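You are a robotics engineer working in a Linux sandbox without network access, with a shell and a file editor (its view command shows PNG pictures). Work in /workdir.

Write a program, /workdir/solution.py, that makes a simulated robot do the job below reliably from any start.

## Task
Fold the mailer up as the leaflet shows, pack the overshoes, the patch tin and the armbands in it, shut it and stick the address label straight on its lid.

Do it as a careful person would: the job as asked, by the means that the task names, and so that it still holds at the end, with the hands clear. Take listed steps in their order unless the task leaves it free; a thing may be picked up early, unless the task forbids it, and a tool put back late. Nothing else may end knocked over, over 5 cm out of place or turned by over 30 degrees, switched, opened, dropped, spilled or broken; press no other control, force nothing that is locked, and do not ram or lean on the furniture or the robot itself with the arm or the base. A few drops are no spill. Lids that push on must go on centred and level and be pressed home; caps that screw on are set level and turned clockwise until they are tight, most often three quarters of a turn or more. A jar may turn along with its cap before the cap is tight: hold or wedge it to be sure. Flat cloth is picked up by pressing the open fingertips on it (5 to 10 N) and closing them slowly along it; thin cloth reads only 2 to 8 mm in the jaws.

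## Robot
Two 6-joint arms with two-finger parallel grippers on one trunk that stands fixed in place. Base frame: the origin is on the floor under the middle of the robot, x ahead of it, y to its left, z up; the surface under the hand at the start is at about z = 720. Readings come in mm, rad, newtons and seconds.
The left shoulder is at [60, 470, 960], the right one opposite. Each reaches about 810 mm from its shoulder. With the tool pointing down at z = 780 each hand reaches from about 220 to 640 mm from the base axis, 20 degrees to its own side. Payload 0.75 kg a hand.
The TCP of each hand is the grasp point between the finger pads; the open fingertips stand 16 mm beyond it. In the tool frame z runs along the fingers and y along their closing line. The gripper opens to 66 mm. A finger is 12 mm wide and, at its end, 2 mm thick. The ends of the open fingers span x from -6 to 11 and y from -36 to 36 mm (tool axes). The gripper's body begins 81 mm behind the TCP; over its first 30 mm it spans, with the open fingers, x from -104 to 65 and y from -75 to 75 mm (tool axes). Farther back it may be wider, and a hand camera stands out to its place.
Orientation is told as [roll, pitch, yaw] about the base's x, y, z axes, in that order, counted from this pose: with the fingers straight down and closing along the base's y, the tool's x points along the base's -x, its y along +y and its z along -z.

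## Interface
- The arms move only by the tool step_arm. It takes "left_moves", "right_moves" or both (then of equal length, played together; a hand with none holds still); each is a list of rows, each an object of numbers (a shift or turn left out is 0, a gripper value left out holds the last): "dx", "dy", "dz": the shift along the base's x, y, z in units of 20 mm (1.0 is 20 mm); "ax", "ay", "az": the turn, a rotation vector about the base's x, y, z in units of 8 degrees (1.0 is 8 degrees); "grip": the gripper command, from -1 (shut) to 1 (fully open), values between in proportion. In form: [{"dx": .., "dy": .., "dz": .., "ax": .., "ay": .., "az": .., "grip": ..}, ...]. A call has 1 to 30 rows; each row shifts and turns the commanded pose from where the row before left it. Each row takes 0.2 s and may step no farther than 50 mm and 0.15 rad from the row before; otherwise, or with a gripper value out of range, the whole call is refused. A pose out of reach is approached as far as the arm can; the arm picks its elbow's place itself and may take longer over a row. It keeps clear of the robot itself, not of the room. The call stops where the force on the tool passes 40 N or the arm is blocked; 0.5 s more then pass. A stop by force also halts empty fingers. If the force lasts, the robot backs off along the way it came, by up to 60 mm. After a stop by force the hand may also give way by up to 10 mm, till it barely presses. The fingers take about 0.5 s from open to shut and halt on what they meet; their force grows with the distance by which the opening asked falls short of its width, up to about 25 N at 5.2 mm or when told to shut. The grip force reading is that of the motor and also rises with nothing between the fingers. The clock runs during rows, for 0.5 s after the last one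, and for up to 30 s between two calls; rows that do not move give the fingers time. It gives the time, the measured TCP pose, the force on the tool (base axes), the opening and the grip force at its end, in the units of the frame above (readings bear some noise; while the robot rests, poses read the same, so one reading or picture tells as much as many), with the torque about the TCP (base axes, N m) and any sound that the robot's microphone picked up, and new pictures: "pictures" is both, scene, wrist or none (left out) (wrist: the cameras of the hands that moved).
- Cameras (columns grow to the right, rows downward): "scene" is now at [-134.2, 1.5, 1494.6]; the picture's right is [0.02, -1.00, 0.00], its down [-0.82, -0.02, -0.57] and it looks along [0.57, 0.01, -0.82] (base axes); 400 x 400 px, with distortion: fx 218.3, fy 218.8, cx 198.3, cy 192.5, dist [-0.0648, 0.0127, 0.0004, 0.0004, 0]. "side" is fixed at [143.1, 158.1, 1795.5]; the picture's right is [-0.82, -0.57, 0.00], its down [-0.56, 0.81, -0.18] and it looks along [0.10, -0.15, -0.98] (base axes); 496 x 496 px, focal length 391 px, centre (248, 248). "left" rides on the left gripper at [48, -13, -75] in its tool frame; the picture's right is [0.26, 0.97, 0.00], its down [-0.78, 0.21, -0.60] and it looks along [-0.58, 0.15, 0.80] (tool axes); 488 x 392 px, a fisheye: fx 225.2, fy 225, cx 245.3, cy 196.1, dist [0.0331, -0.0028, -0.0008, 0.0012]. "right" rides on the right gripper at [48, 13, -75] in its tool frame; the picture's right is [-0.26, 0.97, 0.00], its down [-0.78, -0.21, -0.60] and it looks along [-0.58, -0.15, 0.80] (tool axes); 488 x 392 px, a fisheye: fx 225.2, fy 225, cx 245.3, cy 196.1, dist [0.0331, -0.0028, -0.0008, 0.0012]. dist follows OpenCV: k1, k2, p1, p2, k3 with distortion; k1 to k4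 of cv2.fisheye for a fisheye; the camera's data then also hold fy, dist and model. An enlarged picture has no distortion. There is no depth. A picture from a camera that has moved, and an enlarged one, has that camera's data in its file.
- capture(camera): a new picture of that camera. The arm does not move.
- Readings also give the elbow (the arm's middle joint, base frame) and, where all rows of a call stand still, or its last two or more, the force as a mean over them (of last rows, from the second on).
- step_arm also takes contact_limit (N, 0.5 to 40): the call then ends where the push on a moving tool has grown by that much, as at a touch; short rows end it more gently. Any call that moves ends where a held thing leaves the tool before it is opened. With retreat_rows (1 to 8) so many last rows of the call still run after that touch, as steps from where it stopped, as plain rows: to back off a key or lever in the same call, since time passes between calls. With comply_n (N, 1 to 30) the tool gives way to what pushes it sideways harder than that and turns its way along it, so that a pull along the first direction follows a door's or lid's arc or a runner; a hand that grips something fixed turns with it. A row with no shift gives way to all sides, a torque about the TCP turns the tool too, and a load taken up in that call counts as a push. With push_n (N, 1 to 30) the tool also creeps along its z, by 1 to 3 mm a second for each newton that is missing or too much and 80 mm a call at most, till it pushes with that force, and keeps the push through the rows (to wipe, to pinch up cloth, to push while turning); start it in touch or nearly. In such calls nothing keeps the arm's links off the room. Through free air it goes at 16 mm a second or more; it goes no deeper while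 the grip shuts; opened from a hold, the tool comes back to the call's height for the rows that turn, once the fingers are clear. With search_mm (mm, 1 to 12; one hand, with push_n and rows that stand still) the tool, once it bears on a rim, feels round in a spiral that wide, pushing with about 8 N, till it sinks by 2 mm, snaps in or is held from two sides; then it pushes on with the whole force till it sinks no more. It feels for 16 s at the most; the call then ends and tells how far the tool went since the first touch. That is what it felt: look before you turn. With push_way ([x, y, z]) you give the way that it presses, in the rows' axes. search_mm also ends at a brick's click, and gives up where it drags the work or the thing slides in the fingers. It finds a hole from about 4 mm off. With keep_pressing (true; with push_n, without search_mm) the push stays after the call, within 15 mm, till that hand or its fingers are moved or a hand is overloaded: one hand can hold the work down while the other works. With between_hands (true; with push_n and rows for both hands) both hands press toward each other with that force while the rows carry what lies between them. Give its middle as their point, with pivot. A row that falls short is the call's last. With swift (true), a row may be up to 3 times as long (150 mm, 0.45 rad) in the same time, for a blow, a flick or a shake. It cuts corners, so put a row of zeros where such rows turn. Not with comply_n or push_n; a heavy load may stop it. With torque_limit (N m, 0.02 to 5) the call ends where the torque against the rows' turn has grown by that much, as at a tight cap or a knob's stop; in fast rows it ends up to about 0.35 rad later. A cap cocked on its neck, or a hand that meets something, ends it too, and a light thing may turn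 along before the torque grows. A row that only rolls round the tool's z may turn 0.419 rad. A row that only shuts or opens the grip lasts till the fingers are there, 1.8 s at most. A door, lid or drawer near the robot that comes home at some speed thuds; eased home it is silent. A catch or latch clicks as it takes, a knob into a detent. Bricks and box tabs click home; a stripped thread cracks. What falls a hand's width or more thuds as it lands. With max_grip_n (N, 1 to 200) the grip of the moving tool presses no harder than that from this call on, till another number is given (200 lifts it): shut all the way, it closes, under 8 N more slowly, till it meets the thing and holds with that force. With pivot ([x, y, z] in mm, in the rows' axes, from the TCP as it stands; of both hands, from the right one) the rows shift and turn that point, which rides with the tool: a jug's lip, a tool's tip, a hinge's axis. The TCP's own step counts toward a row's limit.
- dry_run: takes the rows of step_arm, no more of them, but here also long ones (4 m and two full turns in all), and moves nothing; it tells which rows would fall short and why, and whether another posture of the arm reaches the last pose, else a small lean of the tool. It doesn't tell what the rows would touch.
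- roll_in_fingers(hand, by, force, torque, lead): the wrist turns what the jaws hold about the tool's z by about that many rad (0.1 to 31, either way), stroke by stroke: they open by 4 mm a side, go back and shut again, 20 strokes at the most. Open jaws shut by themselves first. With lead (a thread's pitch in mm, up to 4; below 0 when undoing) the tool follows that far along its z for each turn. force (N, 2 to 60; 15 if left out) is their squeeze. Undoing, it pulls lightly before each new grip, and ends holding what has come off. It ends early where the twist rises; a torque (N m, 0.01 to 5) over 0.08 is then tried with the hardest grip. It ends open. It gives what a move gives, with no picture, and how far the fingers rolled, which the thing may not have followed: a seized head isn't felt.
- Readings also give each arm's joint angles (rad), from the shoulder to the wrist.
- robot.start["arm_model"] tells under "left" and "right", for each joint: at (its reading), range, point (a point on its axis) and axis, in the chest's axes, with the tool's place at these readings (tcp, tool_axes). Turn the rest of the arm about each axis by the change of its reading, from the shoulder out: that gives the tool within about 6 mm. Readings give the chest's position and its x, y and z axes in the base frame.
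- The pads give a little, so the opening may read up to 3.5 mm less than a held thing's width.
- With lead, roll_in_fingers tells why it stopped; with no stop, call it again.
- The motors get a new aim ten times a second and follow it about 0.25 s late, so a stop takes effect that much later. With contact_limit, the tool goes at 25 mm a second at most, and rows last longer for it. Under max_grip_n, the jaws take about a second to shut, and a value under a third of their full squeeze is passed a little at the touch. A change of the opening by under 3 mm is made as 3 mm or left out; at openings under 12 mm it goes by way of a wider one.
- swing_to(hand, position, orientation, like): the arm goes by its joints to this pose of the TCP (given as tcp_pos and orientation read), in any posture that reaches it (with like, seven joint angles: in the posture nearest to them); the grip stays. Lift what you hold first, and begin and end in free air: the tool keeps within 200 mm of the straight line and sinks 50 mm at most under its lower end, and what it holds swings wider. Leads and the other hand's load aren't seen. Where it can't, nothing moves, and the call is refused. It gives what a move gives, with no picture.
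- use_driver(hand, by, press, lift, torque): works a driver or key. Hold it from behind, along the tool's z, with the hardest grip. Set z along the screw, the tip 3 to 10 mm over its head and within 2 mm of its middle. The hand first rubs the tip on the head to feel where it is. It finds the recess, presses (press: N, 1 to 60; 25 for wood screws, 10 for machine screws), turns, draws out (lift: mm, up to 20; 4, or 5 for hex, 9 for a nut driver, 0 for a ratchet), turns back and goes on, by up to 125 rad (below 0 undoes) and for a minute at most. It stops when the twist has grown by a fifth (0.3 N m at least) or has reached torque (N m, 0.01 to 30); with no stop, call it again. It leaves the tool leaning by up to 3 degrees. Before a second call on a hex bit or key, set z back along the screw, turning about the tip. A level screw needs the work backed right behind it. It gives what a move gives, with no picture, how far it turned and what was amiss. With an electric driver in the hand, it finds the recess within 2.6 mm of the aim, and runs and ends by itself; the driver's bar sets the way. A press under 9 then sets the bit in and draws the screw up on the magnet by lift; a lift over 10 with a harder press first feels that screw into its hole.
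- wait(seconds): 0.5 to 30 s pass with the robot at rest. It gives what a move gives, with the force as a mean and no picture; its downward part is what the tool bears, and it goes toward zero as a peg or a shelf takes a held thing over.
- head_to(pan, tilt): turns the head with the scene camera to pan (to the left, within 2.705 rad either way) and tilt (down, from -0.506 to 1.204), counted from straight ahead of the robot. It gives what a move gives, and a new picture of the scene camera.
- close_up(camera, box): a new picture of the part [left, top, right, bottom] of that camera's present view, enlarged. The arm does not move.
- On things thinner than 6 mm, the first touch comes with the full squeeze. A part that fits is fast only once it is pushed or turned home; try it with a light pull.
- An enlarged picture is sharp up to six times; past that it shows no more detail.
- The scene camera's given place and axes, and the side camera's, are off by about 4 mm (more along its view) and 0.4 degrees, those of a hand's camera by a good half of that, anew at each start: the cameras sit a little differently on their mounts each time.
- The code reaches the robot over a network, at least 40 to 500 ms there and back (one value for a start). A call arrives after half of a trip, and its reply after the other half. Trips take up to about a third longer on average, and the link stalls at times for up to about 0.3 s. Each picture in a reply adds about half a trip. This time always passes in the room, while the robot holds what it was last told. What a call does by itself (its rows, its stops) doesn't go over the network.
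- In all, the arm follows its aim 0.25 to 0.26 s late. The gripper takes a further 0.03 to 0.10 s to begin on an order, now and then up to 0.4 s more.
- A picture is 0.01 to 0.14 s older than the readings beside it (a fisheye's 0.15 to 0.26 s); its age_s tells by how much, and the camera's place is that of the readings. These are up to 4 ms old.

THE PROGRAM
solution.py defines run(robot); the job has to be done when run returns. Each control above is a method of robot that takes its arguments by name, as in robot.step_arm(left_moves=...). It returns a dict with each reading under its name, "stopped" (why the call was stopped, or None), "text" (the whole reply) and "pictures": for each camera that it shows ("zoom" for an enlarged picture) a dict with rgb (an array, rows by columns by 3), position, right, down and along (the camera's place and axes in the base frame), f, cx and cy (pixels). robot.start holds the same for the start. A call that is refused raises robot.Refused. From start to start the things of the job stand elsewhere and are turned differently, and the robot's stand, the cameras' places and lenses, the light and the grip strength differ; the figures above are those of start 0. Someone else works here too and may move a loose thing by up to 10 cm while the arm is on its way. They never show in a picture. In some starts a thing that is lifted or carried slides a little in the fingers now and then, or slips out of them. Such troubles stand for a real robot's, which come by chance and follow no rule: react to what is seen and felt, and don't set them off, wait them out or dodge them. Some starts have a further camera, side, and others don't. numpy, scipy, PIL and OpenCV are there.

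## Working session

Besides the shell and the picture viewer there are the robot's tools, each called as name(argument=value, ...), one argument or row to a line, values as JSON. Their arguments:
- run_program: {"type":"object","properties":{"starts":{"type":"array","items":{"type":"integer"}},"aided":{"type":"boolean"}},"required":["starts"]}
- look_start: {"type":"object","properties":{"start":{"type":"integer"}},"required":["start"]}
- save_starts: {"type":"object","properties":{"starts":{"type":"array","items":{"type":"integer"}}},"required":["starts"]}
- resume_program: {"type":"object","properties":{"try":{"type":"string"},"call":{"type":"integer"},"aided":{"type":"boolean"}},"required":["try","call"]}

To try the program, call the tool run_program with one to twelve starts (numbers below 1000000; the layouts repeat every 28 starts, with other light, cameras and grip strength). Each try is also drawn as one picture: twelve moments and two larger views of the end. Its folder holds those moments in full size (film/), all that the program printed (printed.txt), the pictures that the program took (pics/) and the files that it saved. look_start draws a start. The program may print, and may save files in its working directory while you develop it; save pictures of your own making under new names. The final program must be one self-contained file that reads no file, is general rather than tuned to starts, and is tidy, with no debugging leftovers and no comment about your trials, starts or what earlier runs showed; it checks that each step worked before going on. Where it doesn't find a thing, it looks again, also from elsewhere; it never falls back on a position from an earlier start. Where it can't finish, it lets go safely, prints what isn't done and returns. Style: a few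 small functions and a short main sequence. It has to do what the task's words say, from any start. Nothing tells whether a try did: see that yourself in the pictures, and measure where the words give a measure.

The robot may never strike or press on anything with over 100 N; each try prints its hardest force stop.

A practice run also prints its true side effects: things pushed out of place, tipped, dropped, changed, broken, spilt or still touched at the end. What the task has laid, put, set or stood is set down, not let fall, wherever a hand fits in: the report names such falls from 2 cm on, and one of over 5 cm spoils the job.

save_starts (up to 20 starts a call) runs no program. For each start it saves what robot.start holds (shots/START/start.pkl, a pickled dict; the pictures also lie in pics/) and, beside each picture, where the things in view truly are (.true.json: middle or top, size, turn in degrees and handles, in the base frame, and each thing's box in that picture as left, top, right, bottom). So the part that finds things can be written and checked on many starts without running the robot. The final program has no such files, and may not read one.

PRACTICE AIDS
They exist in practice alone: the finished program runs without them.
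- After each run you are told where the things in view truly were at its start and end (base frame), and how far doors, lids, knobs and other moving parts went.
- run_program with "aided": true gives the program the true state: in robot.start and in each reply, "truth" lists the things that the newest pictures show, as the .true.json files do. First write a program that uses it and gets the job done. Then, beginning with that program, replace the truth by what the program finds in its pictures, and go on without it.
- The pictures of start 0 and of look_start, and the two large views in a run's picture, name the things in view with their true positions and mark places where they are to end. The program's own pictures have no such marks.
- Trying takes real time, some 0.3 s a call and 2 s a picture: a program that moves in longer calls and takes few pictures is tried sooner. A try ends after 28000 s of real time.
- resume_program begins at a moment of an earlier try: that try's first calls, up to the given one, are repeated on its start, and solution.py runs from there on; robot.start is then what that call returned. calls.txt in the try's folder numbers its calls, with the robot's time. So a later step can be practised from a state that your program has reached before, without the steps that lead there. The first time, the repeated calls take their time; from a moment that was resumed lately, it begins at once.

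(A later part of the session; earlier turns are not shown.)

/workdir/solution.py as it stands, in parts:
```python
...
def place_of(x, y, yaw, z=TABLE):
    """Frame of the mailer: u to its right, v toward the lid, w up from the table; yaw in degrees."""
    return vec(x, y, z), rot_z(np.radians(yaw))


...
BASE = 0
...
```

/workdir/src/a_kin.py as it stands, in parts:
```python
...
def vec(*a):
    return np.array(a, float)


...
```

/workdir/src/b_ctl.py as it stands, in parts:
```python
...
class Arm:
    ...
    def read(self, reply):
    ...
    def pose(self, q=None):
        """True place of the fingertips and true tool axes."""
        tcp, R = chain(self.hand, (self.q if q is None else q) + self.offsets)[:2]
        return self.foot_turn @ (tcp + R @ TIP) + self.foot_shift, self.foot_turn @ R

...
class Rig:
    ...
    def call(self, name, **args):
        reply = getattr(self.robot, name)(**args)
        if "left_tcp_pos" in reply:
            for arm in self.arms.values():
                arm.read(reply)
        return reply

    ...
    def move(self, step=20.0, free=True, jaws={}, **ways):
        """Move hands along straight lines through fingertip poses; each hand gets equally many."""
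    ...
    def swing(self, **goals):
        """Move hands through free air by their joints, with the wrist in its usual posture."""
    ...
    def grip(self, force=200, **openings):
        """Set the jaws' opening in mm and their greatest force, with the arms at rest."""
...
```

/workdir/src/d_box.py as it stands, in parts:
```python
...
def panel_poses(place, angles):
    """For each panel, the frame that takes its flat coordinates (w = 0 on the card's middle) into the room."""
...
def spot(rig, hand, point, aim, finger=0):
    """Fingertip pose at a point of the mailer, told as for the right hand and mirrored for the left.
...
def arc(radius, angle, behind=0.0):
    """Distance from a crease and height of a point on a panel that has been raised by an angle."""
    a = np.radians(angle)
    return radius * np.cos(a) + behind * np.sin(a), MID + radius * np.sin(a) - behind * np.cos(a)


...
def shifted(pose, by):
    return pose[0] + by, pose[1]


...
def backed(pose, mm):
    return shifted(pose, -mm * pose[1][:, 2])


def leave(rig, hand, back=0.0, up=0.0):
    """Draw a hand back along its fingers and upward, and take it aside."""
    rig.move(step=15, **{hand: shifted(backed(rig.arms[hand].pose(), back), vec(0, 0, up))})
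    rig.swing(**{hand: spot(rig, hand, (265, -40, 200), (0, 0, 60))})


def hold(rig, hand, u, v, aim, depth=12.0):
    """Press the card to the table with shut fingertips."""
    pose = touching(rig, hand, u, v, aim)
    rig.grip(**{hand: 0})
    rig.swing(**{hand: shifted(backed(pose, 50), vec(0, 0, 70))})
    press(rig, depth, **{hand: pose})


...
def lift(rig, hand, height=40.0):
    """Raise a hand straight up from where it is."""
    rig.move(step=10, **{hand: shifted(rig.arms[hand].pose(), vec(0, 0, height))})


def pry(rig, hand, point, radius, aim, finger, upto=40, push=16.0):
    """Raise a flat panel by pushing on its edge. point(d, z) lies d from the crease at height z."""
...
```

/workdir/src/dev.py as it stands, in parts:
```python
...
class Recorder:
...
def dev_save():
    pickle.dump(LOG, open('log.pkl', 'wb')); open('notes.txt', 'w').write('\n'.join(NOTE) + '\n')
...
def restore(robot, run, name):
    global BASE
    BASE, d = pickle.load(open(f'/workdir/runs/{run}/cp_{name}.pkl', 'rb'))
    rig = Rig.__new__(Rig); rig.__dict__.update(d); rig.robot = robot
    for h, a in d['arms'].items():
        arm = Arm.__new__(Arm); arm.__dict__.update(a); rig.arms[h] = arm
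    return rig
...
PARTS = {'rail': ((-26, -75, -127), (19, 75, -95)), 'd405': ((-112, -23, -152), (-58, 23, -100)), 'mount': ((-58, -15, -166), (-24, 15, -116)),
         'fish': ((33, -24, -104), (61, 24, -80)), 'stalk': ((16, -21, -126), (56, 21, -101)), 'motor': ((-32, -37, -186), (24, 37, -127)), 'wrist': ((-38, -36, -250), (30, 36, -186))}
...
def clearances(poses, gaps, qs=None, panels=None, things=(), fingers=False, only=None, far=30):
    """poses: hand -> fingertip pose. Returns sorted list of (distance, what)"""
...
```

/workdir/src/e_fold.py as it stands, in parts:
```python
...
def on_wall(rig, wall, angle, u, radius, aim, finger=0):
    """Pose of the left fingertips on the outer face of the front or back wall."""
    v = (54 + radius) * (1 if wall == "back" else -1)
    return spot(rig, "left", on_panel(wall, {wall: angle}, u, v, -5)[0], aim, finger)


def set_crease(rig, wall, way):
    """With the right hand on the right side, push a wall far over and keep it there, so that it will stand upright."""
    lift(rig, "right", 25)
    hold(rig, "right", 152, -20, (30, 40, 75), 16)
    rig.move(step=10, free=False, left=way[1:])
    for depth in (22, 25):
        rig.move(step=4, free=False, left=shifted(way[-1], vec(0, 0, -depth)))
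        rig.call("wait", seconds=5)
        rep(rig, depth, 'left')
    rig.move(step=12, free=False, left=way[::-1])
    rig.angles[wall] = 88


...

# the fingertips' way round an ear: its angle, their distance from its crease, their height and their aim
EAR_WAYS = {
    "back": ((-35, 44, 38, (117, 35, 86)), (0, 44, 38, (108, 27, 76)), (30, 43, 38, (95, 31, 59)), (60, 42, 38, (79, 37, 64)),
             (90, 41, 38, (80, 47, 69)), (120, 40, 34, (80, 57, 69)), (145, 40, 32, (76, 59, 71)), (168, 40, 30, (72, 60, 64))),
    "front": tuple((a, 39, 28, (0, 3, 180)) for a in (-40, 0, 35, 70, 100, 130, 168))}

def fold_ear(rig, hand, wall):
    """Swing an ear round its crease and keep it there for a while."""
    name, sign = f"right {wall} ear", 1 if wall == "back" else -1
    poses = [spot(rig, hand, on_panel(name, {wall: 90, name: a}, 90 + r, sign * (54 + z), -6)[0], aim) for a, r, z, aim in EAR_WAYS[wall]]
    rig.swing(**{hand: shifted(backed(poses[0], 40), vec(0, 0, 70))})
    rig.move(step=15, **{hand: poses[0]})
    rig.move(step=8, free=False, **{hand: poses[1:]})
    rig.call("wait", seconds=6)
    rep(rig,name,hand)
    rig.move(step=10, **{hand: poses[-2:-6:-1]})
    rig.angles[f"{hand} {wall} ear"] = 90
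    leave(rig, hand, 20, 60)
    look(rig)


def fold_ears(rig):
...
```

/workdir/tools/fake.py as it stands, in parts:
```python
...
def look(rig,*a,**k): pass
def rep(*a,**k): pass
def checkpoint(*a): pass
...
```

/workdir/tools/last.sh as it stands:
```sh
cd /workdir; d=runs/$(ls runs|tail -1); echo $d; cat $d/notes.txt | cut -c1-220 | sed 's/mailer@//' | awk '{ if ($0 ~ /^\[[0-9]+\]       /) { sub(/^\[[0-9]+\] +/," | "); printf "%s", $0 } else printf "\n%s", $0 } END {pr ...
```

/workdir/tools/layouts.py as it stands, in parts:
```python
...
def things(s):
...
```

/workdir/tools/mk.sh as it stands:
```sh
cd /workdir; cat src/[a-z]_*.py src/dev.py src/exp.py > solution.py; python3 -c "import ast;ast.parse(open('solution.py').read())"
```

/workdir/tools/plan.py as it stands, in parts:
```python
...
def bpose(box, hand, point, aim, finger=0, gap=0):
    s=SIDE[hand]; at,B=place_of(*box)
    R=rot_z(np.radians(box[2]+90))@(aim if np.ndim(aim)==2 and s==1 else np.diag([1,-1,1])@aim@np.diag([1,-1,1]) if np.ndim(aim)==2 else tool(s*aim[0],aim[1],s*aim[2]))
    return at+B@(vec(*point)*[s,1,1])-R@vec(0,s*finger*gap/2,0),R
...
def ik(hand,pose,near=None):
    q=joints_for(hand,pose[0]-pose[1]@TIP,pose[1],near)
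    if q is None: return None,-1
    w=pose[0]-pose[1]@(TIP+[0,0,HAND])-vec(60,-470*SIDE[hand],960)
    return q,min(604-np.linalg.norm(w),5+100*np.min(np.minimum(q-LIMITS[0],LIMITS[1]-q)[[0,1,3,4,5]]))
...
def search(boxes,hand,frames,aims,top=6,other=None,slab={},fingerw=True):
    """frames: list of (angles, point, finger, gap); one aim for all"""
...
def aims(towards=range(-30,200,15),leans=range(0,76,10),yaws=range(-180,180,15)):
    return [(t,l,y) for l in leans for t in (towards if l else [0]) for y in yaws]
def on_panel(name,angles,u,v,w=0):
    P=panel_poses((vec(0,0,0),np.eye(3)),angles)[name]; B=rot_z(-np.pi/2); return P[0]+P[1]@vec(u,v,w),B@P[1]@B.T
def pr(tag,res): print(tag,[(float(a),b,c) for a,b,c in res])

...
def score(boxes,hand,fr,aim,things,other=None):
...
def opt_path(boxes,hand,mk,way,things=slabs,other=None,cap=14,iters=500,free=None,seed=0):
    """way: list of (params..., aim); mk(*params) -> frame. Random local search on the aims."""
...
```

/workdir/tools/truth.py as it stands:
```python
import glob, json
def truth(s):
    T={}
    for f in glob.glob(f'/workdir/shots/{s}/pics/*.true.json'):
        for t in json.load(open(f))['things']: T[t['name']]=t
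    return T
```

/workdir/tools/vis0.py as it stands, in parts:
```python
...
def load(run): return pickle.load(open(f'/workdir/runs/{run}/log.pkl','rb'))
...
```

View /workdir/runs/029_start9/film.png

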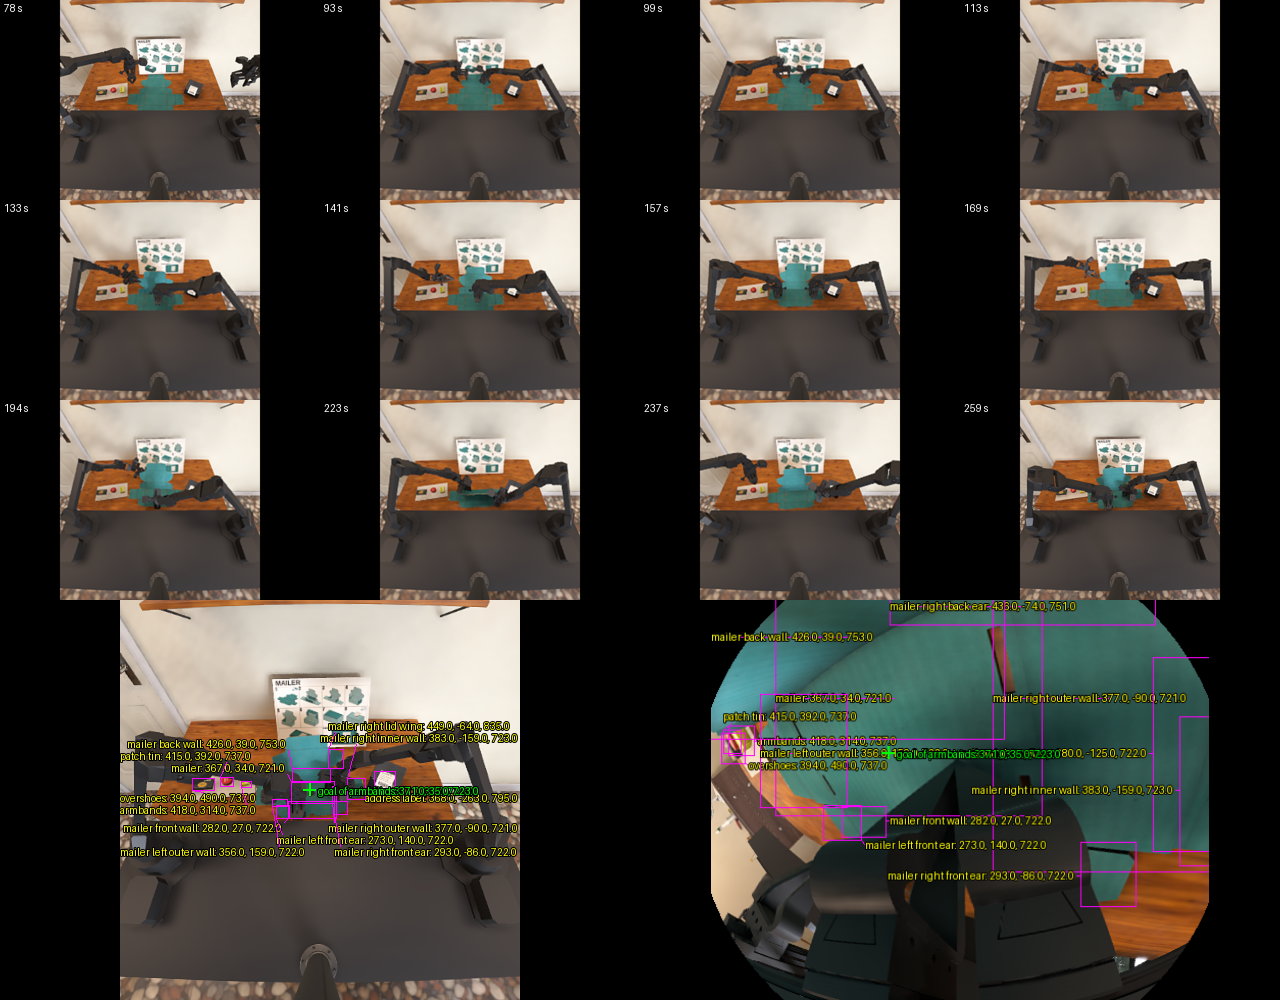

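```bash
cd /workdir && sh tools/last.sh; cat tools/layouts.py; python3 -c "
import json
for t in json.load(open('shots/9/pics/000_scene.true.json'))[:60] if isinstance(json.load(open('shots/9/pics/000_scene.true.json')),list) else json.load(open('shots/9/pics/000_scene.true.json')).items(): print(t)
" | cut -c1-330
```

```text
runs/029_start9

[90] lag {'right': array([ 4.8, -3.4,  0. ]), 'left': array([ 1.2,  3. , -0. ])}
[91] lag {'right': array([ 1.7, -3.4,  0. ]), 'left': array([ 0.4,  2.9, -0. ])}
[94] look Rwato=1 Lwato=1 [379.0, 28.0, 722.0],-90.0,0
[94] CHECKPOINT dragged
[103] look frwa=1 Lliwi=2 bawa=36 Rwato=1 [379.0, 29.0, 721.0],-90.0,0
[106] pass1 frwa=1 Lliwi=4 li=3 tufl=-1 bawa=62 [381.0, 27.0, 721.0],-92.0,0
[114] 22 [36.3  9.9 32.8] [ 0.1  4.7 12.8] 0.0 | Rwato=1 bawa=140 Rbaea=-8 Lbaea=-8 li=-8 Lliwi=4 [373.0, 24.0, 721.0],-88.0,0
[117] 25 [39.3 19.7 30.4] [ 9.6 -3.8 14.3] 0.0 | Rwato=1 bawa=142 Rbaea=-13 Lbaea=-13 li=-11 Lliwi=5 [373.0, 24.0, 721.0],-88.0,0
[118]   CLEAR set_crease:770<crease_back_wall:786 {'L fish-L wing': 4}
[124] look Lliwi=2 Rinwa=1 Rwato=1 Lbaea=-1 [363.0, 29.0, 722.0],-85.0,0
[124] CHECKPOINT back
[128]   CLEAR press:663<hold:682 {'R rail-R wing': 0, 'R d405-flap': 1, 'R mount-R wing': 1, 'R d405-lid': 4}
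[129]   CLEAR press:664<hold:682 {'R mount-R wing': 0, 'R rail-R wing': 0, 'R rail-lid': 0}
[131] look Rfrea=1 Rbaea=-1 frwa=1 Rwato=1 bawa=80 Rinwa=1 Lfrea=1 [366.0, 34.0, 721.0],-85.0,0
[131]   CLEAR pry:716<crease_front_wall:799 {'L rail-deck': -7, 'L finger-deck': 4}
[132]   TEXT ["left hand out of reach, approached as far as the arm can: row 6 (row 6: the arm would meet the robot's body; short by 11.0 mm and 0.0 rad)"] None
import sys; sys.path.insert(0,'/workdir/tools')
import numpy as np
from truth import truth
def rect(c,size,yaw):
    a=np.radians(yaw); R=np.array([[np.cos(a),-np.sin(a)],[np.sin(a),np.cos(a)]])
    return np.array([[1,1],[1,-1],[-1,-1],[-1,1]])*np.array(size[:2])/2@R.T+np.array(c[:2])
def things(s):
    T=truth(s); out={}
    for n in ('overshoes','patch tin','armbands','small order board','label feeder'):
        if n in T: out[n]=(n,np.array(T[n]['centre']),T[n]['size'],T[n]['yaw'])
    if 'label feeder' not in out:
        l=T['address label']; a=np.radians(l['yaw']+90)
        out['label feeder']=('label feeder',np.r_[np.array(l['centre'][:2])+43*np.array([np.cos(a),np.sin(a)]),757.5],[120,118,75],l['yaw'])
    if 'small order board' not in out:
        a,b=np.array(T['overshoes']['centre']),np.array(T['armbands']['centre']); out['small order board']=('small order board',np.r_[((a*1.1+b)/2.1)[:2],724.5],[270,150,9],np.degrees(np.arctan2(*(a-b)[1::-1])))
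    return T,out
if __name__=='__main__':
    for s in range(28):
        T,o=things(s); row=[]
        def span(n,x0,x1):
            P=rect(*o[n][1:]); Q=np.vstack([np.linspace(a,b,60) for a,b in zip(P,np.roll(P,-1,0))]); Q=Q[(Q[:,0]>x0)&(Q[:,0]<x1)]
            return (Q[:,1].min(),Q[:,1].max()) if len(Q) else (700,-700)
        for xc in (290,330,375):
            row.append((int(span('small order board',xc-55,xc+55)[0]),int(span('label feeder',xc-55,xc+55)[1])))
        m=T['mailer']
        print(s,m['centre'][:2],m['yaw'],'|',row,[a-b for a,b in row],'feeder',o['label feeder'][1][:2].round(),'all',int(span('small order board',0,900)[0]),int(span('label feeder',0,900)[1]))
('time_s', 0.0)
('things', [{'name': 'mailer', 'centre': [333.0, 29.0, 721.0], 'size': [186.0, 108.0, 3.0], 'yaw': -91.0, 'tilt': 0, 'foot_top_z': [720.0, 723.0], 'box': [190, 151, 240, 181]}, {'name': 'overshoes', 'centre': [394.0, 490.0, 737.0], 'size': [85.0, 48.0, 17.0], 'yaw': 93.0, 'tilt': 0, 'foot_top_z': [729.0, 746.0], 'box': [101, 130
```

```bash
cd /workdir && tail -32 runs/025_start9/solution.py | cut -c1-230; cat runs/025_start9/notes.txt | cut -c1-170 | tail -22
```

```text
            if d < 6 and not ('finger-' in w and w.split('-')[1] in ('overshoes', 'patch tin', 'armbands', 'small order board')): worst[w] = min(worst.get(w, 99), round(d))
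    if worst: note('  CLEARANCE', worst)
    return _play(self, paths, jaws, **args)
if globals().get('CHECK', True): Rig.play = _checked
def where(rig, hand, finger=0):
    a = rig.arms[hand]; p, R = a.pose(); at, B = place_of(*rig.blank)
    return B.T @ (p + R[:, 1] * SIDE[hand] * finger * a.gap / 2 - at) * [SIDE[hand], 1, 1]
def rep(rig, tag, hand=None, finger=0, half=170):
    if hand: note(tag, where(rig, hand, finger), rig.arms[hand].force, round(rig.arms[hand].gap, 1))
    return true_state(rig, '     ' if hand else tag, half)
def look(rig, tag='look'):
    rig.angles = true_state(rig, tag, 200)
def run(robot):
    robot=Recorder(robot); rig=restore(robot,'024_start9','held')
    def behind(angle, u, radius, aim):
        return spot(rig, "left", on_panel("back", {"back": angle}, u, 54 + radius, -5)[0], aim)
    try:
        way = ((70, 55, 105, (105, 65, 110)), (90, 55, 90, (110, 58, 120)), (105, 55, 78, (108, 53, 120)),
           (128, 50, 66, (105, 48, 120)), (140, 45, 64, (102, 40, 120)), (153, 40, 64, (100, 34, 120)))
        rig.move(step=10, free=False, left=[behind(*w) for w in way]); a=rep(rig,'x','left')
        for depth in (8,14,20,25,30,30,30):
            b=np.radians(a['back']); now=where(rig,'left')
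            want=on_panel("back", {"back": a['back']+3}, 40, 54+57, -5)[0]
            g=rig.arms['left'].goal; at,B=place_of(*rig.blank)
            err=B@((want-now)*[-1,1,0])
            p=g[0]+np.clip(err,-8,8); p[2]=TABLE+want[2]-depth
            rig.move(step=4,free=False,left=(p,g[1])); a=rep(rig,depth,'left')
    except Exception: traceback.print_exc()
    try:
        lift(rig,'left',50); rig.move(left=[behind(90,55,90,(110,58,120)),behind(55,60,120,(95,68,95))]); look(rig)
    except Exception: traceback.print_exc()
    finally: dev_save()
[109] x [38.1  7.  48.2] [-0.8  5.9  0.1] 0.0
[110]       Rwato=1 li=2 bawa=137 Lliwi=20 Rbaea=-3 Lbaea=-2 mailer@[373.0, 32.0, 722.0],-90.0,0
[111] 8 [39.1 11.1 42.3] [-6.9  6.2  9.2] 0.0
[112]       Rwato=1 bawa=138 li=1 Lliwi=20 Lbaea=-4 Rbaea=-5 mailer@[372.0, 32.0, 722.0],-89.0,0
[113] 14 [40.8 14.7 37.9] [ 5.8 -2.2  9.8] 0.0
[114]       Rwato=1 bawa=140 li=1 Lbaea=-7 Lliwi=20 Rbaea=-7 mailer@[372.0, 32.0, 722.0],-89.0,0
[115] 20 [40.3 16.2 34.2] [ 8.4  0.  12.6] 0.0
[116]       Rwato=1 bawa=142 Lbaea=-11 li=1 Lliwi=20 Rbaea=-11 mailer@[372.0, 32.0, 721.0],-89.0,0
[117] 25 [39.9 14.4 32.2] [ 9.5  1.3 17.1] 0.0
[118]       Rwato=1 bawa=145 Lbaea=-18 li=1 Lliwi=20 Rbaea=-18 mailer@[372.0, 32.0, 721.0],-89.0,0
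[119] 30 [39.8 13.2 29.8] [11.3  4.4 21.9] 0.0
[120]       Rwato=1 bawa=148 Lbaea=-27 li=1 Lliwi=20 Rbaea=-27 mailer@[372.0, 32.0, 721.0],-89.0,0
[121] 30 [40.1 12.2 28.7] [18.9 -0.9 11.7] 0.0
[122]       Rwato=1 bawa=150 Lbaea=-32 li=1 Lliwi=20 Rbaea=-32 mailer@[372.0, 32.0, 721.0],-89.0,0
[123] 30 [41.   5.1 28.2] [16.   1.2  7.3] 0.0
[124]       Rwato=1 bawa=151 Lbaea=-38 li=1 Lliwi=20 Rbaea=-38 mailer@[367.0, 33.0, 722.0],-87.0,0
[127] look Rwato=1 Lliwi=20 li=1 Rbaea=-17 Lbaea=-17 bawa=89 tufl=-1 mailer@[357.0, 35.0, 722.0],-84.0,0
```

```bash
cd /workdir && python3 - <<'EOF'
s=open('src/e_fold.py').read()
a=s.index('def set_crease'); b=s.index("# the fingertips' way round an ear")
new='''def raise_front_wall(rig):
    """Pry the front wall up by its edge and push it upright."""
    def edge(d, z):
        return spot(rig, "left", (42, -54 - d, z), (0, 10, -90), -1)

    rig.grip(left=66)
    rig.swing(left=edge(60, 110))
    hold(rig, "right", 50, -12, (90, 30, 180))
    look(rig)
    pry(rig, "left", lambda d, z: (42, -54 - d, z), 62.7, (0, 10, -90), -1)
    rep(rig,'pried','left',-1)
    rig.move(left=[edge(60, 45), edge(72, 30), edge(72, 8)])
    look(rig)
    rig.move(step=6, free=False, left=[edge(*vec(*arc(63, a)) - (4, 14)) for a in (25, 40, 55, 70, 85)])
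    rig.call("wait", seconds=2)
    rep(rig,'up','left',-1)
    rig.move(left=[edge(30, 45), edge(55, 45), edge(50, 90)])
    rig.angles["front"] = 42
    leave(rig, "right", 20, 80)


def set_crease(rig, wall, way, last):
    """Push a wall far over and keep it there, so that it will stand upright by itself."""
    arm = rig.arms["left"]
    rig.move(step=10, free=False, left=way)
    rep(rig, 'over', 'left')
    for depth in (12, 20, 26, 30):
        across = np.clip(last[0] - arm.pose()[0], -8, 8) + arm.goal[0] - last[0]
        rig.move(step=5, free=False, left=shifted(last, vec(*across[:2], -depth)))
        rep(rig, depth, 'left')
    rig.call("wait", seconds=8)
    rep(rig, 'held', 'left')
    rig.move(step=8, free=False, left=shifted(arm.pose(), vec(0, 0, 15)))
    rep(rig, 'eased', 'left')
    rig.move(step=15, free=False, left=way[-3::-1])
    rig.angles[wall] = 88


def crease_walls(rig):
    way = [on_wall(rig, "back", *w) for w in (
        (45, 60, 125, (95, 68, 95)), (70, 55, 105, (105, 65, 110)), (90, 55, 90, (110, 58, 120)), (105, 55, 78, (108, 53, 120)),
        (128, 50, 64, (105, 48, 120)), (140, 45, 61, (102, 40, 120)))]
    outside = on_wall(rig, "back", 28, 165, 135, (90, 64, 90))
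    rig.grip(left=0)
    rig.swing(left=shifted(outside, vec(0, 0, 40)))
    hold(rig, "right", 0, -30, (15, 38, 90), 14)
    look(rig)
    rig.move(step=10, left=[outside, on_wall(rig, "back", 28, 62, 135, (90, 64, 90))])
    rig.move(step=10, free=False, left=way[:4] + way[2::-1])
    rep(rig,'pass1')
    lift(rig, "right", 25)
    hold(rig, "right", 152, -20, (30, 40, 75), 22)
    set_crease(rig, "back", way, on_wall(rig, "back", 152, 40, 57, (100, 34, 120)))
    leave(rig, "left", 120)
    look(rig); checkpoint(rig,'back')
    rig.grip(left=34)
    way = [on_wall(rig, "front", a, 42, r, (5, lean, -85), -1) for a, r, lean in (
        (28, 64, 10), (55, 55, 12), (75, 52, 15), (100, 52, 20), (125, 54, 25), (140, 56, 28))]
    rig.swing(left=shifted(way[0], vec(-5, 0, 70)))
    rig.move(left=[shifted(way[0], vec(-5, 0, 0))])
    set_crease(rig, "front", way, on_wall(rig, "front", 152, 42, 56, (5, 28, -85), -1))
    leave(rig, "left", 0, 90)


'''
open('src/e_fold.py','w').write(s[:a]+new+s[b:])
EOF
cat > src/exp.py <<'EOF'
def run(robot):
    robot=Recorder(robot); rig=restore(robot,'029_start9','dragged')
    try:
        raise_front_wall(rig); look(rig); checkpoint(rig,'front1')
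        crease_walls(rig); look(rig); checkpoint(rig,'walls')
        fold_ears(rig); look(rig); checkpoint(rig,'ears')
    except Exception: traceback.print_exc()
    finally: dev_save()
EOF
python3 tools/fake.py "
rig.blank=place_at(rig,382); rig.angles={'back':38}
raise_front_wall(rig); crease_walls(rig); fold_ears(rig)"
```

```text
press:664<hold:682 R leant -6@0x1; R fish-front 0@0x6; R fish-label feeder 4@12x1; R stalk-front 5@27x1
lift:709<crease_walls:811 R fish-front 0@0x6
set_crease:785<crease_walls:813 L fish-L wing 5@0x6
fold_ear:838<fold_ears:854 L d405-L wing 0@0x6; L rail-L wing 6@0x6; R d405-R wing 0@0x6; R rail-R wing 6@0x6
fold_ear:841<fold_ears:854 L d405-L wing 6@0x6; R d405-R wing 6@0x6
crease_walls:808 L leant -8@20x2
leave:673<fold_ears:850 R fish-label feeder 4@12x1
time 213
```

```bash
cd /workdir && cat > /tmp/p1.py <<'EOF'
exec(open('/workdir/tools/plan.py').read())
boxes=[(382,45,-90),(382,-20,-90)]
fr=[({'back':b,'front':44},(u,v,7),0,0) for b in (38,107) for u,v in [(U,V)]] if 0 else None
for U,V in ((0,-30),(10,-20),(25,-25)):
    fr=[({'back':b,'front':46},(U,V,7),0,0) for b in (38,107)]
    pr((U,V),search(boxes,'right',fr,aims(range(0,100,15),range(20,56,7),range(-180,180,15)),top=5,other=(on_panel('back',{'back':105},55,54+78,-5)[0],(108,53,120))))
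EOF
time python3 /tmp/p1.py
cat > /tmp/p2.py <<'EOF'
exec(open('/workdir/tools/plan.py').read())
boxes=[(382,40,-90),(362,-20,-87)]
way=((-35, 44, 38, (117, 35, 86)), (0, 44, 38, (108, 27, 76)), (30, 43, 38, (95, 31, 59)), (60, 42, 38, (79, 37, 64)),
             (90, 41, 38, (80, 47, 69)), (120, 40, 34, (80, 57, 69)), (145, 40, 32, (76, 59, 71)), (168, 40, 30, (72, 60, 64)))
def mk(a,r,z): return ({'back':88,'front':88,'right back ear':max(a,-12)},on_panel('right back ear',{'back':88,'right back ear':a},90+r,54+z,-6)[0],0,0)
for w in way: print(w, score(boxes,'right',mk(*w[:3]),w[3],slabs))
EOF
python3 /tmp/p2.py
```

```text
(0, -30) [(21.3, (0, 34, -120), 'ik0'), (20.7, (0, 27, -120), 'panel1'), (19.9, (0, 34, -105), 'panel0'), (19.3, (15, 27, -135), 'deck0'), (19.2, (0, 27, 120), 'ik0')]
(10, -20) [(19.0, (0, 27, 135), 'panel1'), (18.8, (0, 27, -135), 'panel1'), (17.6, (15, 27, -135), 'panel1'), (17.3, (0, 34, -120), 'panel0'), (17.3, (0, 34, -105), 'panel0')]
(25, -25) [(22.3, (15, 27, -135), 'panel3'), (20.9, (0, 27, -135), 'deck0'), (20.9, (0, 27, 135), 'deck0'), (20.1, (0, 34, -120), 'panel0'), (20.1, (0, 34, -105), 'panel0')]
(-35, 44, 38, (117, 35, 86)) (np.float64(10.413516862267663), 'right fish-FEEDER')
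(0, 44, 38, (108, 27, 76)) (np.float64(8.125165353205732), 'right fish-FEEDER')
(30, 43, 38, (95, 31, 59)) (np.float64(5.1811044462666365), 'right fish-FEEDER')
(60, 42, 38, (79, 37, 64)) (np.float64(8.98129983240247), 'right fish-FEEDER')
(90, 41, 38, (80, 47, 69)) (np.float64(9.544796256117003), 'right stalk-FEEDER')
(120, 40, 34, (80, 57, 69)) (np.float64(12.667810457074046), 'right d405-right wing')
(145, 40, 32, (76, 59, 71)) (np.float64(9.909596139289627), 'right rail-right wing')
(168, 40, 30, (72, 60, 64)) (np.float64(0.0), 'right d405-right wing')
real	0m7.285s
user	0m7.439s
sys	0m0.048s
```

```bash
cd /workdir && cat > /tmp/p2.py <<'EOF'
exec(open('/workdir/tools/plan.py').read())
boxes=[(382,40,-90),(362,-20,-87)]
way=((-35, 44, 38, (117, 35, 86)), (0, 44, 38, (108, 27, 76)), (30, 43, 38, (95, 31, 59)), (60, 42, 38, (79, 37, 64)),
             (90, 41, 38, (80, 47, 69)), (120, 40, 34, (80, 57, 69)), (145, 40, 32, (76, 59, 71)), (163, 40, 30, (74, 62, 72)))
def mk(a,r,z): return ({'back':88,'front':88,'right back ear':max(a,-12)},on_panel('right back ear',{'back':88,'right back ear':a},90+r,54+z,-6)[0],0,0)
opt_path(boxes,'right',mk,way,iters=500)
EOF
time python3 /tmp/p2.py
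```

```text
(-35, 44, 38, (118, 30, 96)), (0, 44, 38, (96, 25, 67)), (30, 43, 38, (81, 28, 31)), (60, 42, 38, (69, 37, 44)), (90, 41, 38, (71, 43, 62)), (120, 40, 34, (68, 54, 65)), (145, 40, 32, (74, 60, 70)), (163, 40, 30, (62, 57, 54))
[(9, 'fish-FEEDER'), (9, 'rail-wing'), (11, 'd405-wing'), (13, 'rail-FEEDER'), (17, 'stalk-FEEDER'), (13, 'rail-wing'), (8, 'fish-front ear')]
real	0m24.481s
user	0m24.617s
sys	0m0.056s
```

```bash
cd /workdir && python3 - <<'EOF'
s=open('src/e_fold.py').read()
a=s.index('    "back": ((-35'); b=s.index('    "front": tuple')
s=s[:a]+'''    "back": ((-35, 44, 38, (118, 30, 96)), (0, 44, 38, (96, 25, 67)), (30, 43, 38, (81, 28, 31)), (60, 42, 38, (69, 37, 44)),
             (90, 41, 38, (71, 43, 62)), (120, 40, 34, (68, 54, 65)), (145, 40, 32, (74, 60, 70)), (163, 40, 30, (62, 57, 54))),
'''+s[b:]
s=s.replace('hold(rig, "right", 0, -30, (15, 38, 90), 14)','hold(rig, "right", 0, -28, (0, 29, -120), 16)')
s=s.replace('''    rig.swing(**{hand: shifted(backed(poses[0], 40), vec(0, 0, 70))})
    rig.move(step=15, **{hand: poses[0]})''','''    rig.grip(**{hand: 0})
    rig.swing(**{hand: shifted(backed(poses[0], 60), vec(0, 0, 40))})
    rig.move(step=15, **{hand: poses[0]})''')
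open('src/e_fold.py','w').write(s)
EOF
python3 tools/fake.py "
rig.blank=place_at(rig,382); rig.angles={'back':38}
raise_front_wall(rig); crease_walls(rig); fold_ears(rig)"
```

```text
press:664<hold:682 R leant -10@27x2; R fish-label feeder 4@12x1; R d405-R front ear 5@27x1
set_crease:785<crease_walls:813 L fish-L wing 5@0x6
crease_walls:808 L leant -8@20x2
leave:673<fold_ears:851 R fish-label feeder 4@12x1
press:663<hold:682 R leant -9@27x1
lift:709<crease_walls:811 R leant -6@27x1
time 228
```

resume_program(
  try="029_start9",
  call=94,
  aided=true,
)

```text
start 9: the program ran to its end; ended at 398 s after 105 calls; force stops 0; side effects: none; picture: runs/030_start9/film.png
truly, at the start (base frame, mm): mailer middle [333.0, 29.0, 721.0], turned -91.0 degrees; overshoes middle [394.0, 490.0, 737.0], turned 93.0 degrees; mailer inside top [337.0, 29.0, 723.0], turned -91.0 degrees; patch tin middle [415.0, 392.0, 737.0], turned 9.0 degrees; armbands middle [418.0, 314.0, 737.0], turned 14.0 degrees; address label middle [368.0, -263.0, 795.0], turned -118.0 degrees; mailer front wall middle [247.0, 30.0, 721.0], turned to 0.0 degrees (shut 90.0, open 0.0); mailer right front ear middle [247.0, -83.0, 721.0], turned to -0.0 degrees (shut 90.0, open 0.0); small order board middle [408.0, 406.0, 724.0], turned 9.0 degrees; mailer right outer wall middle [331.0, -96.0, 721.0], turned to -0.0 degrees (shut 90.0, open 0.0); mailer back wall middle [418.0, 29.0, 721.0], turned to -0.0 degrees (shut 90.0, open 0.0); mailer left front ear middle [250.0, 144.0, 721.0], turned to -0.0 degrees (shut 90.0, open 0.0); mailer left outer wall middle [334.0, 154.0, 721.0], turned to -0.0 degrees (shut 90.0, open 0.0); mailer right wall top middle [331.0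, -130.0, 721.0], turned to 0.0 degrees (shut 90.0, open 0.0); mailer right back ear middle [416.0, -85.0, 721.0], turned to 0.0 degrees (shut 90.0, open 0.0); mailer left wall top middle [334.0, 189.0, 721.0], turned to 0.0 degrees (shut 90.0, open 0.0)
truly, at the end (base frame, mm): mailer middle [347.0, 26.0, 722.0], turned -82.0 degrees; overshoes middle [394.0, 490.0, 737.0], turned 93.0 degrees; mailer inside top [351.0, 27.0, 724.0], turned -82.0 degrees; patch tin middle [415.0, 392.0, 737.0], turned 9.0 degrees; armbands middle [418.0, 314.0, 737.0], turned 14.0 degrees; address label middle [368.0, -263.0, 795.0], turned -118.0 degrees; mailer left wall top middle [325.0, 184.0, 722.0], turned to 1.2 degrees (shut 90.0, open 0.0); mailer left inner wall middle [320.0, 218.0, 722.0], turned to 1.1 degrees (shut 90.0, open 0.0); mailer left outer wall middle [329.0, 150.0, 723.0], turned to -2.4 degrees (shut 90.0, open 0.0); mailer left front ear middle [248.0, 127.0, 724.0], turned to 0.2 degrees (shut 90.0, open 0.0); mailer left back ear middle [376.0, 141.0, 755.0], turned to 30.8 degrees (shut 90.0, open 0.0); mailer left lid wing middle [397.0, 138.0, 839.0], turned to -2.7 degrees (shut 90.0, open 0.0); label feeder middle [406.0, -283.0, 757.0], turned -118.0 degrees; mailer front wall middle [262.0, 14.0, 723.0], turned to 0.1 degrees (shut 90.0, open 0.0); mailer lid middle [411.0, 34.0, 837.0], turned to 0.3 degrees (shut 90.0, open 0.0); mailer back wall middle [403.0, 34.0, 754.0], turned to 84.6 degrees (shut 90.0, open 0.0)
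truly, parts that move: mailer front wall turns from 90 (shut) to 0 (open) degrees: 0 at the start, 0 to 0.9 on the way, 0.1 at the end; mailer right front ear turns from 90 (shut) to 0 (open) degrees: -0 at the start, -0 to 4.9 on the way, 1 at the end; mailer right outer wall turns from 90 (shut) to 0 (open) degrees: -0 at the start, -0.2 to 5.6 on the way, 0.6 at the end; mailer back wall turns from 90 (shut) to 0 (open) degrees: -0 at the start, -0 to 152.6 on the way, 84.6 at the end; mailer left front ear turns from 90 (shut) to 0 (open) degrees: -0 at the start, -0 to 0.3 on the way, 0.2 at the end; mailer left outer wall turns from 90 (shut) to 0 (open) degrees: -0 at the start, -17.4 to -0 on the way, -2.4 at the end; mailer right wall top turns from 90 (shut) to 0 (open) degrees: 0 at the start, 0 to 2.8 on the way, 1.2 at the end; mailer right back ear turns from 90 (shut) to 0 (open) degrees: 0 at the start, -44.4 to 0.1 on the way, -21.3 at the end
cp front1 116
cp back 151
cp walls 172
Traceback (most recent call last):
  File "solution.py", line 1035, in run
    fold_ears(rig); look(rig); checkpoint(rig,'ears')
    ~~~~~~~~~^^^^^
  File "solution.py", line 852, in fold_ears
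    hold(rig, "left", 152, -20, (30, 40, 75), 16)
    ~~~~^^^^^^^^^^^^^^^^^^^^^^^^^^^^^^^^^^^^^^^^^
  File "solution.py", line 682, in hold
    press(rig, depth, **{hand: pose})
    ~~~~~^^^^^^^^^^^^^^^^^^^^^^^^^^^^
  File "solution.py", line 663, in press
    rig.move(**{hand: [shifted(pose, vec(0, 0, z)) for z in (22, 5)] for hand, pose in poses.items()})
    ~~~~~~~~^^^^^^^^^^^^^^^^^^^^^^^^^^^^^^^^^^^^^^^^^^^^^^^^^^^^^^^^^^^^^^^^^^^^^^^^^^^^^^^^^^^^^^^^^^
  File "solution.py", line 247, in move
    reply = self.play(paths, jaws)
  File "solution.py", line 998, in _checked
    return _play(self, paths, jaws, **args)
  File "solution.py", line 224, in play
    raise Trouble("the arm was stopped: " + str(reply["stopped"] or "out of reach"))
<run_path>.Trouble: the arm was stopped: out of reach
```

```bash
cd /workdir && sh tools/last.sh; cat runs/$(ls runs|tail -1)/printed.txt | tail
```

```text
runs/030_start9

[102] look frwa=1 Rwato=1 bawa=36 [380.0, 30.0, 721.0],-90.0,0
[106] pried [ 41.2 -87.   39.9] [-2.4  2.2 -8.3] 66.1 | Rwato=1 bawa=36 Lwato=1 [388.0, 30.0, 721.0],-94.0,0
[109] look Rwato=1 bawa=36 Lwato=1 [388.0, 30.0, 721.0],-94.0,0
[111] up [ 39.3 -52.7  49.3] [-8.6 10.   1.5] 66.1 | Rwato=1 bawa=36 [388.0, 31.0, 721.0],-94.0,0
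[116] look Lwato=1 bawa=36 [386.0, 29.0, 722.0],-94.0,0
[116] CHECKPOINT front1
[125] look Lliwi=2 bawa=36 Rwato=1 [387.0, 30.0, 721.0],-94.0,0
[128] pass1 Lliwi=4 li=3 bawa=62 tufl=-1 [388.0, 28.0, 721.0],-96.0,0
[132]   CLEAR press:664<hold:682 {'R wrist-deck': 5}
[134] over [48.4 12.3 56.7] [ 8.7 -3.7 -1.7] 0.0 | Rwato=2 Lliwi=5 li=3 bawa=124 [381.0, 26.0, 722.0],-93.0,0
[136] 12 [40.1 22.5 33.9] [-5.6  8.8 10.9] 0.0 | Rwato=2 bawa=138 Rbaea=-4 Lbaea=-3 li=1 Lliwi=3 [381.0, 27.0, 721.0],-93.0,0
[138] 20 [38.9 20.4 30.9] [16.6 -6.5 13.2] 0.0 | Rwato=2 bawa=142 Lbaea=-10 Rbaea=-10 li=1 Lliwi=3 [381.0, 27.0, 721.0],-93.0,0
[140] 26 [39.6 17.6 29.2] [19.7 -8.9 13. ] 0.0 | Rwato=2 bawa=145 Lbaea=-18 Rbaea=-18 li=1 Lliwi=3 [380.0, 27.0, 721.0],-93.0,0
[142] 30 [39.3 17.4 28.1] [15.6 -6.5 14.7] 0.0 | Rwato=2 bawa=147 Lbaea=-23 Rbaea=-23 li=1 Lliwi=3 [380.0, 27.0, 721.0],-92.0,0
[144] held [40.4 13.3 24.3] [10.  -4.3 12.4] 0.0 | Rwato=2 bawa=153 Rliwi=-1 Lbaea=-44 Rbaea=-44 Lliwi=3 [378.0, 28.0, 721.0],-92.0,0
[146] eased [39.1 18.4 41.3] [ 3.1 -2.9 -6.3] 0.0 | Rwato=2 bawa=133 Lbaea=-21 Rliwi=-1 Rbaea=-21 Lliwi=3 [376.0, 29.0, 722.0],-91.0,0
[147]   CLEAR set_crease:795<crease_walls:813 {'L fish-L wing': 1}
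[151] look Rwato=2 Rbaea=-21 Rliwi=-1 bawa=91 li=1 [376.0, 30.0, 722.0],-91.0,0
[151] CHECKPOINT back
[153]   CLEAR crease_walls:820 {'L rail-deck': -2}
[154]   CLEAR set_crease:785<crease_walls:821 {'L rail-deck': 3}
[155] over [40.2  0.1 49.1] [-7.2 10.3  4.7] 33.9 | Rwato=2 bawa=91 li=1 Lliwi=3 Rbaea=-21 Lbaea=-21 [376.0, 30.0, 722.0],-91.0,0
[157] 12 [40.8  9.  28.7] [-7.3 10.6  4.5] 33.9 | Rwato=2 bawa=91 Lbaea=-21 li=1 Rbaea=-21 Lliwi=3 [376.0, 30.0, 722.0],-91.0,0
[159] 20 [40.2  6.3 20.2] [-6.7 10.4  4.7] 33.9 | Rwato=2 bawa=91 Lbaea=-21 Rbaea=-21 li=1 [376.0, 30.0, 722.0],-91.0,0
[161] 26 [41.9  9.  13.7] [-6.8 10.5  5.8] 33.9 | Rwato=2 bawa=91 Lbaea=-21 Rbaea=-21 li=1 [376.0, 30.0, 722.0],-91.0,0
[163] 30 [39.3  8.2 10.5] [-5.2 13.   5.1] 33.9 | Rwato=2 bawa=91 Lbaea=-21 Rbaea=-21 [376.0, 30.0, 722.0],-91.0,0
[165] held [37.9  8.5 10.7] [-2.5  5.2  4.5] 33.9 | Rwato=2 bawa=91 Lbaea=-21 Rbaea=-21 li=1 [376.0, 30.0, 722.0],-91.0,0
[167] eased [36.9  9.5 25.8] [ 0.1 -0.2 -8.2] 33.9 | Rwato=2 bawa=91 Lbaea=-21 li=1 Rbaea=-21 [376.0, 30.0, 722.0],-91.0,0
[168]   CLEAR set_crease:795<crease_walls:821 {'L rail-deck': 3}
[172] look Rwato=2 Rbaea=-21 Rliwi=-1 bawa=91 li=1 [376.0, 30.0, 722.0],-91.0,0
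[172] CHECKPOINT walls
[173] look Rwato=2 Rbaea=-21 Rliwi=-1 bawa=91 li=1 [376.0, 30.0, 722.0],-91.0,0
[176]   CLEAR fold_ear:839<fold_ears:855 {'L d405-L wing': 0}
[179] right back ear [78.1 64.9 38.2] [10.4 23.  -1.5] 0.0 | Lbaea=56 Rwato=2 Rouwa=4 Rfrea=4 Louwa=-16 Lliwi=-3 Rbaea=-21 bawa=102 Lwato=6 [377.0, 29.0, 729.0],-91.0,4
[180]   CLEAR fold_ear:842<fold_ears:855 {'L d405-L wing': 3}
[184] look Rwato=2 Rfrea=1 Rbaea=-21 Rliwi=-1 bawa=85 Lliwi=-3 [351.0, 33.0, 722.0],-81.0,1
[189] right front ear [ 52.4 -41.2  26.4] [-4.1  7.8  3.3] 0.0 | Rwato=2 Rfrea=1 Louwa=-2 Rbaea=-21 Lbaea=31 bawa=85 [351.0, 33.0, 722.0],-81.0,1
[194] look Rwato=2 Rfrea=1 Rbaea=-21 Rliwi=-1 bawa=85 [351.0, 33.0, 722.0],-81.0,1
[198]   CLEAR press:663<hold:682 {'L rail-deck': -10, 'L motor-deck': -7}
[199]   TEXT ["left hand out of reach, approached as far as the arm can: row 3 (row 3: the arm would meet the robot's body; short by 18.0 mm and 0.017 rad)"] None
  File "solution.py", line 663, in press
    rig.move(**{hand: [shifted(pose, vec(0, 0, z)) for z in (22, 5)] for hand, pose in poses.items()})
    ~~~~~~~~^^^^^^^^^^^^^^^^^^^^^^^^^^^^^^^^^^^^^^^^^^^^^^^^^^^^^^^^^^^^^^^^^^^^^^^^^^^^^^^^^^^^^^^^^^
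  File "solution.py", line 247, in move
    reply = self.play(paths, jaws)
  File "solution.py", line 998, in _checked
    return _play(self, paths, jaws, **args)
  File "solution.py", line 224, in play
    raise Trouble("the arm was stopped: " + str(reply["stopped"] or "out of reach"))
<run_path>.Trouble: the arm was stopped: out of reach
```

```bash
cd /workdir && cat > tools/trace.py <<'EOF'
"""python3 tools/trace.py run cpRun cpName a b : fingertip places in the box frame for logged calls a..b"""
import sys,pickle
CHECK=False
src=open('/workdir/solution.py').read(); exec(compile(src,'/workdir/solution.py','exec'))
run_,cprun,cp,a,b=sys.argv[1:6]
rig=restore(None,cprun,cp); L=pickle.load(open(f'/workdir/runs/{run_}/log.pkl','rb'))
for k,(name,kw,r,t) in enumerate(L):
    n=BASE+k+1
    if int(a)<=n<=int(b) and 'left_tcp_pos' in r:
        out=[]
        for h,arm in rig.arms.items():
            arm.read(r); p,R=arm.pose(); at,B=place_of(*rig.blank)
            f=[B.T@(p+R[:,1]*s*arm.gap/2-at) for s in (1,-1)]
            out.append(f"{h[0]} {f[0] if arm.gap<2 else str(f[0])+str(f[1])} F{arm.force}")
        print(n,name[:4],[f"{k[0]}{len(v)}" for k,v in kw.items() if 'moves' in k],round(r['time_s'],1),*out)
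EOF
python3 tools/trace.py 030_start9 029_start9 dragged 95 112; ls runs/030_start9/pics | head -30
```

```text
95 step ['l2'] 162.3 r [128.6 -25.1  56.4] F[-1.7 -1.6 -8.9] l [-122.6  -48.8   63.5][-123.    17.3   64.9] F[ 2.8 -3.8 -6.6]
96 step ['l5'] 164.0 r [127.9 -24.7  57.1] F[-0.5  0.6 -7.7] l [ -42.3 -117.2  109. ][-41.9 -51.9 119.8] F[-0.1  2.4 -8.4]
97 step ['r2'] 165.1 r [127.6 -24.3  57.6] F[ 0.2  1.2 -6.3] l [ -41.5 -117.2  109.8][-41.  -52.  120.7] F[-0.4  2.4 -8. ]
98 step ['r30'] 171.8 r [ 90.8 -21.5  95.4] F[ 9.3 10.3 -6.2] l [ -39.8 -116.8  111.9][-39.5 -51.7 123.2] F[ 2.3 -3.5 -6. ]
99 step ['r11'] 174.7 r [ 76.3  -9.7 116.8] F[12.6 11.9 -5.8] l [ -39.4 -116.5  112.8][-39.  -51.4 124.2] F[ 2.2 -3.4 -5.6]
100 step ['r6'] 176.6 r [52.5 -8.6 12.6] F[ -8.8 -10.3   7. ] l [ -39.2 -116.4  113.3][-38.8 -51.3 124.7] F[ 1.9 -4.6 -4.2]
101 step ['r3'] 177.9 r [ 49.2 -10.8   2.9] F[-10.4 -14.2  15.2] l [ -39.2 -116.7  113.5][-38.8 -51.6 124.9] F[ 2.6 -4.  -3.7]
103 step ['l7'] 180.3 r [ 48.6 -10.6   2.7] F[ -8.9 -13.   15.1] l [ -47.9 -125.1    7. ][-47.4 -60.   18.2] F[-5.2 11.   5.6]
104 step ['l1'] 181.2 r [ 48.4 -10.5   2.7] F[ -7.9 -11.   14.4] l [ -43.9 -123.1    7. ][-43.6 -58.   18.6] F[-5.8 10.7  5.8]
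105 step ['l8'] 183.5 r [47.9 -9.8  2.6] F[-6.1 -9.7 13.2] l [ -42.6 -112.5   -0.5][-41.1 -47.3   9.9] F[-17.4  15.6  11.9]
106 step ['l15'] 187.2 r [47.9 -7.4  2.8] F[-3.9 -8.2 11.6] l [-43.8 -85.5  39.9][-43.6 -20.4  51.4] F[-2.4  2.2 -8.3]
108 step ['l4'] 189.0 r [47.8 -7.4  2.8] F[-4.6 -7.5 11.9] l [ -54.2 -113.3    8.2][-49.3 -48.3  19.5] F[-3.7  7.9  5.4]
110 step ['l16'] 193.2 r [47.6 -7.4  2.8] F[-3.1 -5.7 11.6] l [-45.6 -40.6  49.2][-40.9  24.2  61. ] F[-9.7 12.9  2.8]
111 wait [] 195.8 r [47.5 -7.3  2.8] F[-2.8 -5.8 12.4] l [-45.2 -39.9  49.3][-40.5  25.   61. ] F[-8.6 10.   1.5]
122_zoom.json
122_zoom.png
131_zoom.json
131_zoom.png
137_zoom.json
137_zoom.png
139_zoom.json
139_zoom.png
143_zoom.json
143_zoom.png
148_zoom.json
148_zoom.png
159_zoom.json
159_zoom.png
162_zoom.json
162_zoom.png
171_zoom.json
171_zoom.png
173_zoom.json
173_zoom.png
175_zoom.json
175_zoom.png
177_zoom.json
177_zoom.png
179_zoom.json
179_zoom.png
182_zoom.json
182_zoom.png
184_zoom.json
184_zoom.png
```

```bash
cd /workdir && cat >> tools/plan.py <<'EOF'
def best_aim(boxes,hand,frames,cands,things=slabs,top=6,fingers=True):
    """frames: (angles, point, finger, gap, other) ; other=(point,aim,finger,gap) or None"""
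    res=[]; cut=-99; o='left' if hand=='right' else 'right'
    for aim in cands:
        worst=(99,'')
        for box in boxes:
            for k,(angles,point,finger,gap,other) in enumerate(frames):
                p,R=bpose(box,hand,point,aim,finger,gap); q,m=ik(hand,(p,R))
                if m<max(3,cut): worst=(-99,'ik'); break
                poses={hand:(p,R)}; gaps={hand:gap}
                if other: poses[o]=bpose(box,o,*other); gaps[o]=other[3] if len(other)>3 else 0
                c=clearances(poses,gaps,{hand:q},panel_poses(place_of(*box),angles),things(box),far=25,only=None if other else [hand])
                c=[x for x in c if hand in x[1].split('-')[0] or '-'+hand+' ' in x[1] and x[1].split(' ')[-1] in PARTS or x[1]=='finger-finger']
                worst=min(worst,(c[0][0],c[0][1].replace('right ','').replace('left ','L')+str(k)),(m,'ik'))
                if worst[0]<cut: break
            if worst[0]<cut or worst[0]==-99: break
        if worst[0]>cut:
            res.append((round(worst[0],1),aim,worst[1])); res.sort(key=lambda r:-r[0]); res=res[:top]
            if len(res)==top: cut=res[-1][0]
    return res
EOF
cat > /tmp/p1.py <<'EOF'
exec(open('/workdir/tools/plan.py').read())
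boxes=[(375,45,-90),(375,-20,-90)]
for V in (10,35):
    fr=[({'back':38,'front':f},(0,V,7),0,0,((0,v,z),(0,10,-90),-1,g)) for f,v,z,g in ((85,-55,45,40),(40,-80,36,66),(0,-110,0,66))]
    pr(V,best_aim(boxes,'right',fr,aims(range(60,135,15),range(25,56,10),range(-180,180,30))))
EOF
time python3 /tmp/p1.py
```

```text
10 [(0.1, (120, 45, 90), 'rail-lid0'), (0.0, (120, 35, 0), 'd405-lid0'), (0.0, (75, 45, -30), 'rail-front ear0'), (0.0, (90, 45, -30), 'd405-wing0'), (0.0, (105, 45, -30), 'd405-back0'), (0.0, (105, 45, 0), 'd405-lid0')]
35 [(5.0, (105, 35, 90), 'rail-lid0'), (2.7, (120, 25, -90), 'Lfinger-rail1'), (2.3, (90, 35, -90), 'rail-Lfish1'), (2.2, (105, 35, -90), 'rail-lid0'), (1.8, (90, 45, 60), 'rail-Lfish0'), (0.8, (90, 45, 30), 'Lfinger-rail1')]
real	0m8.554s
user	0m8.416s
sys	0m0.275s
```

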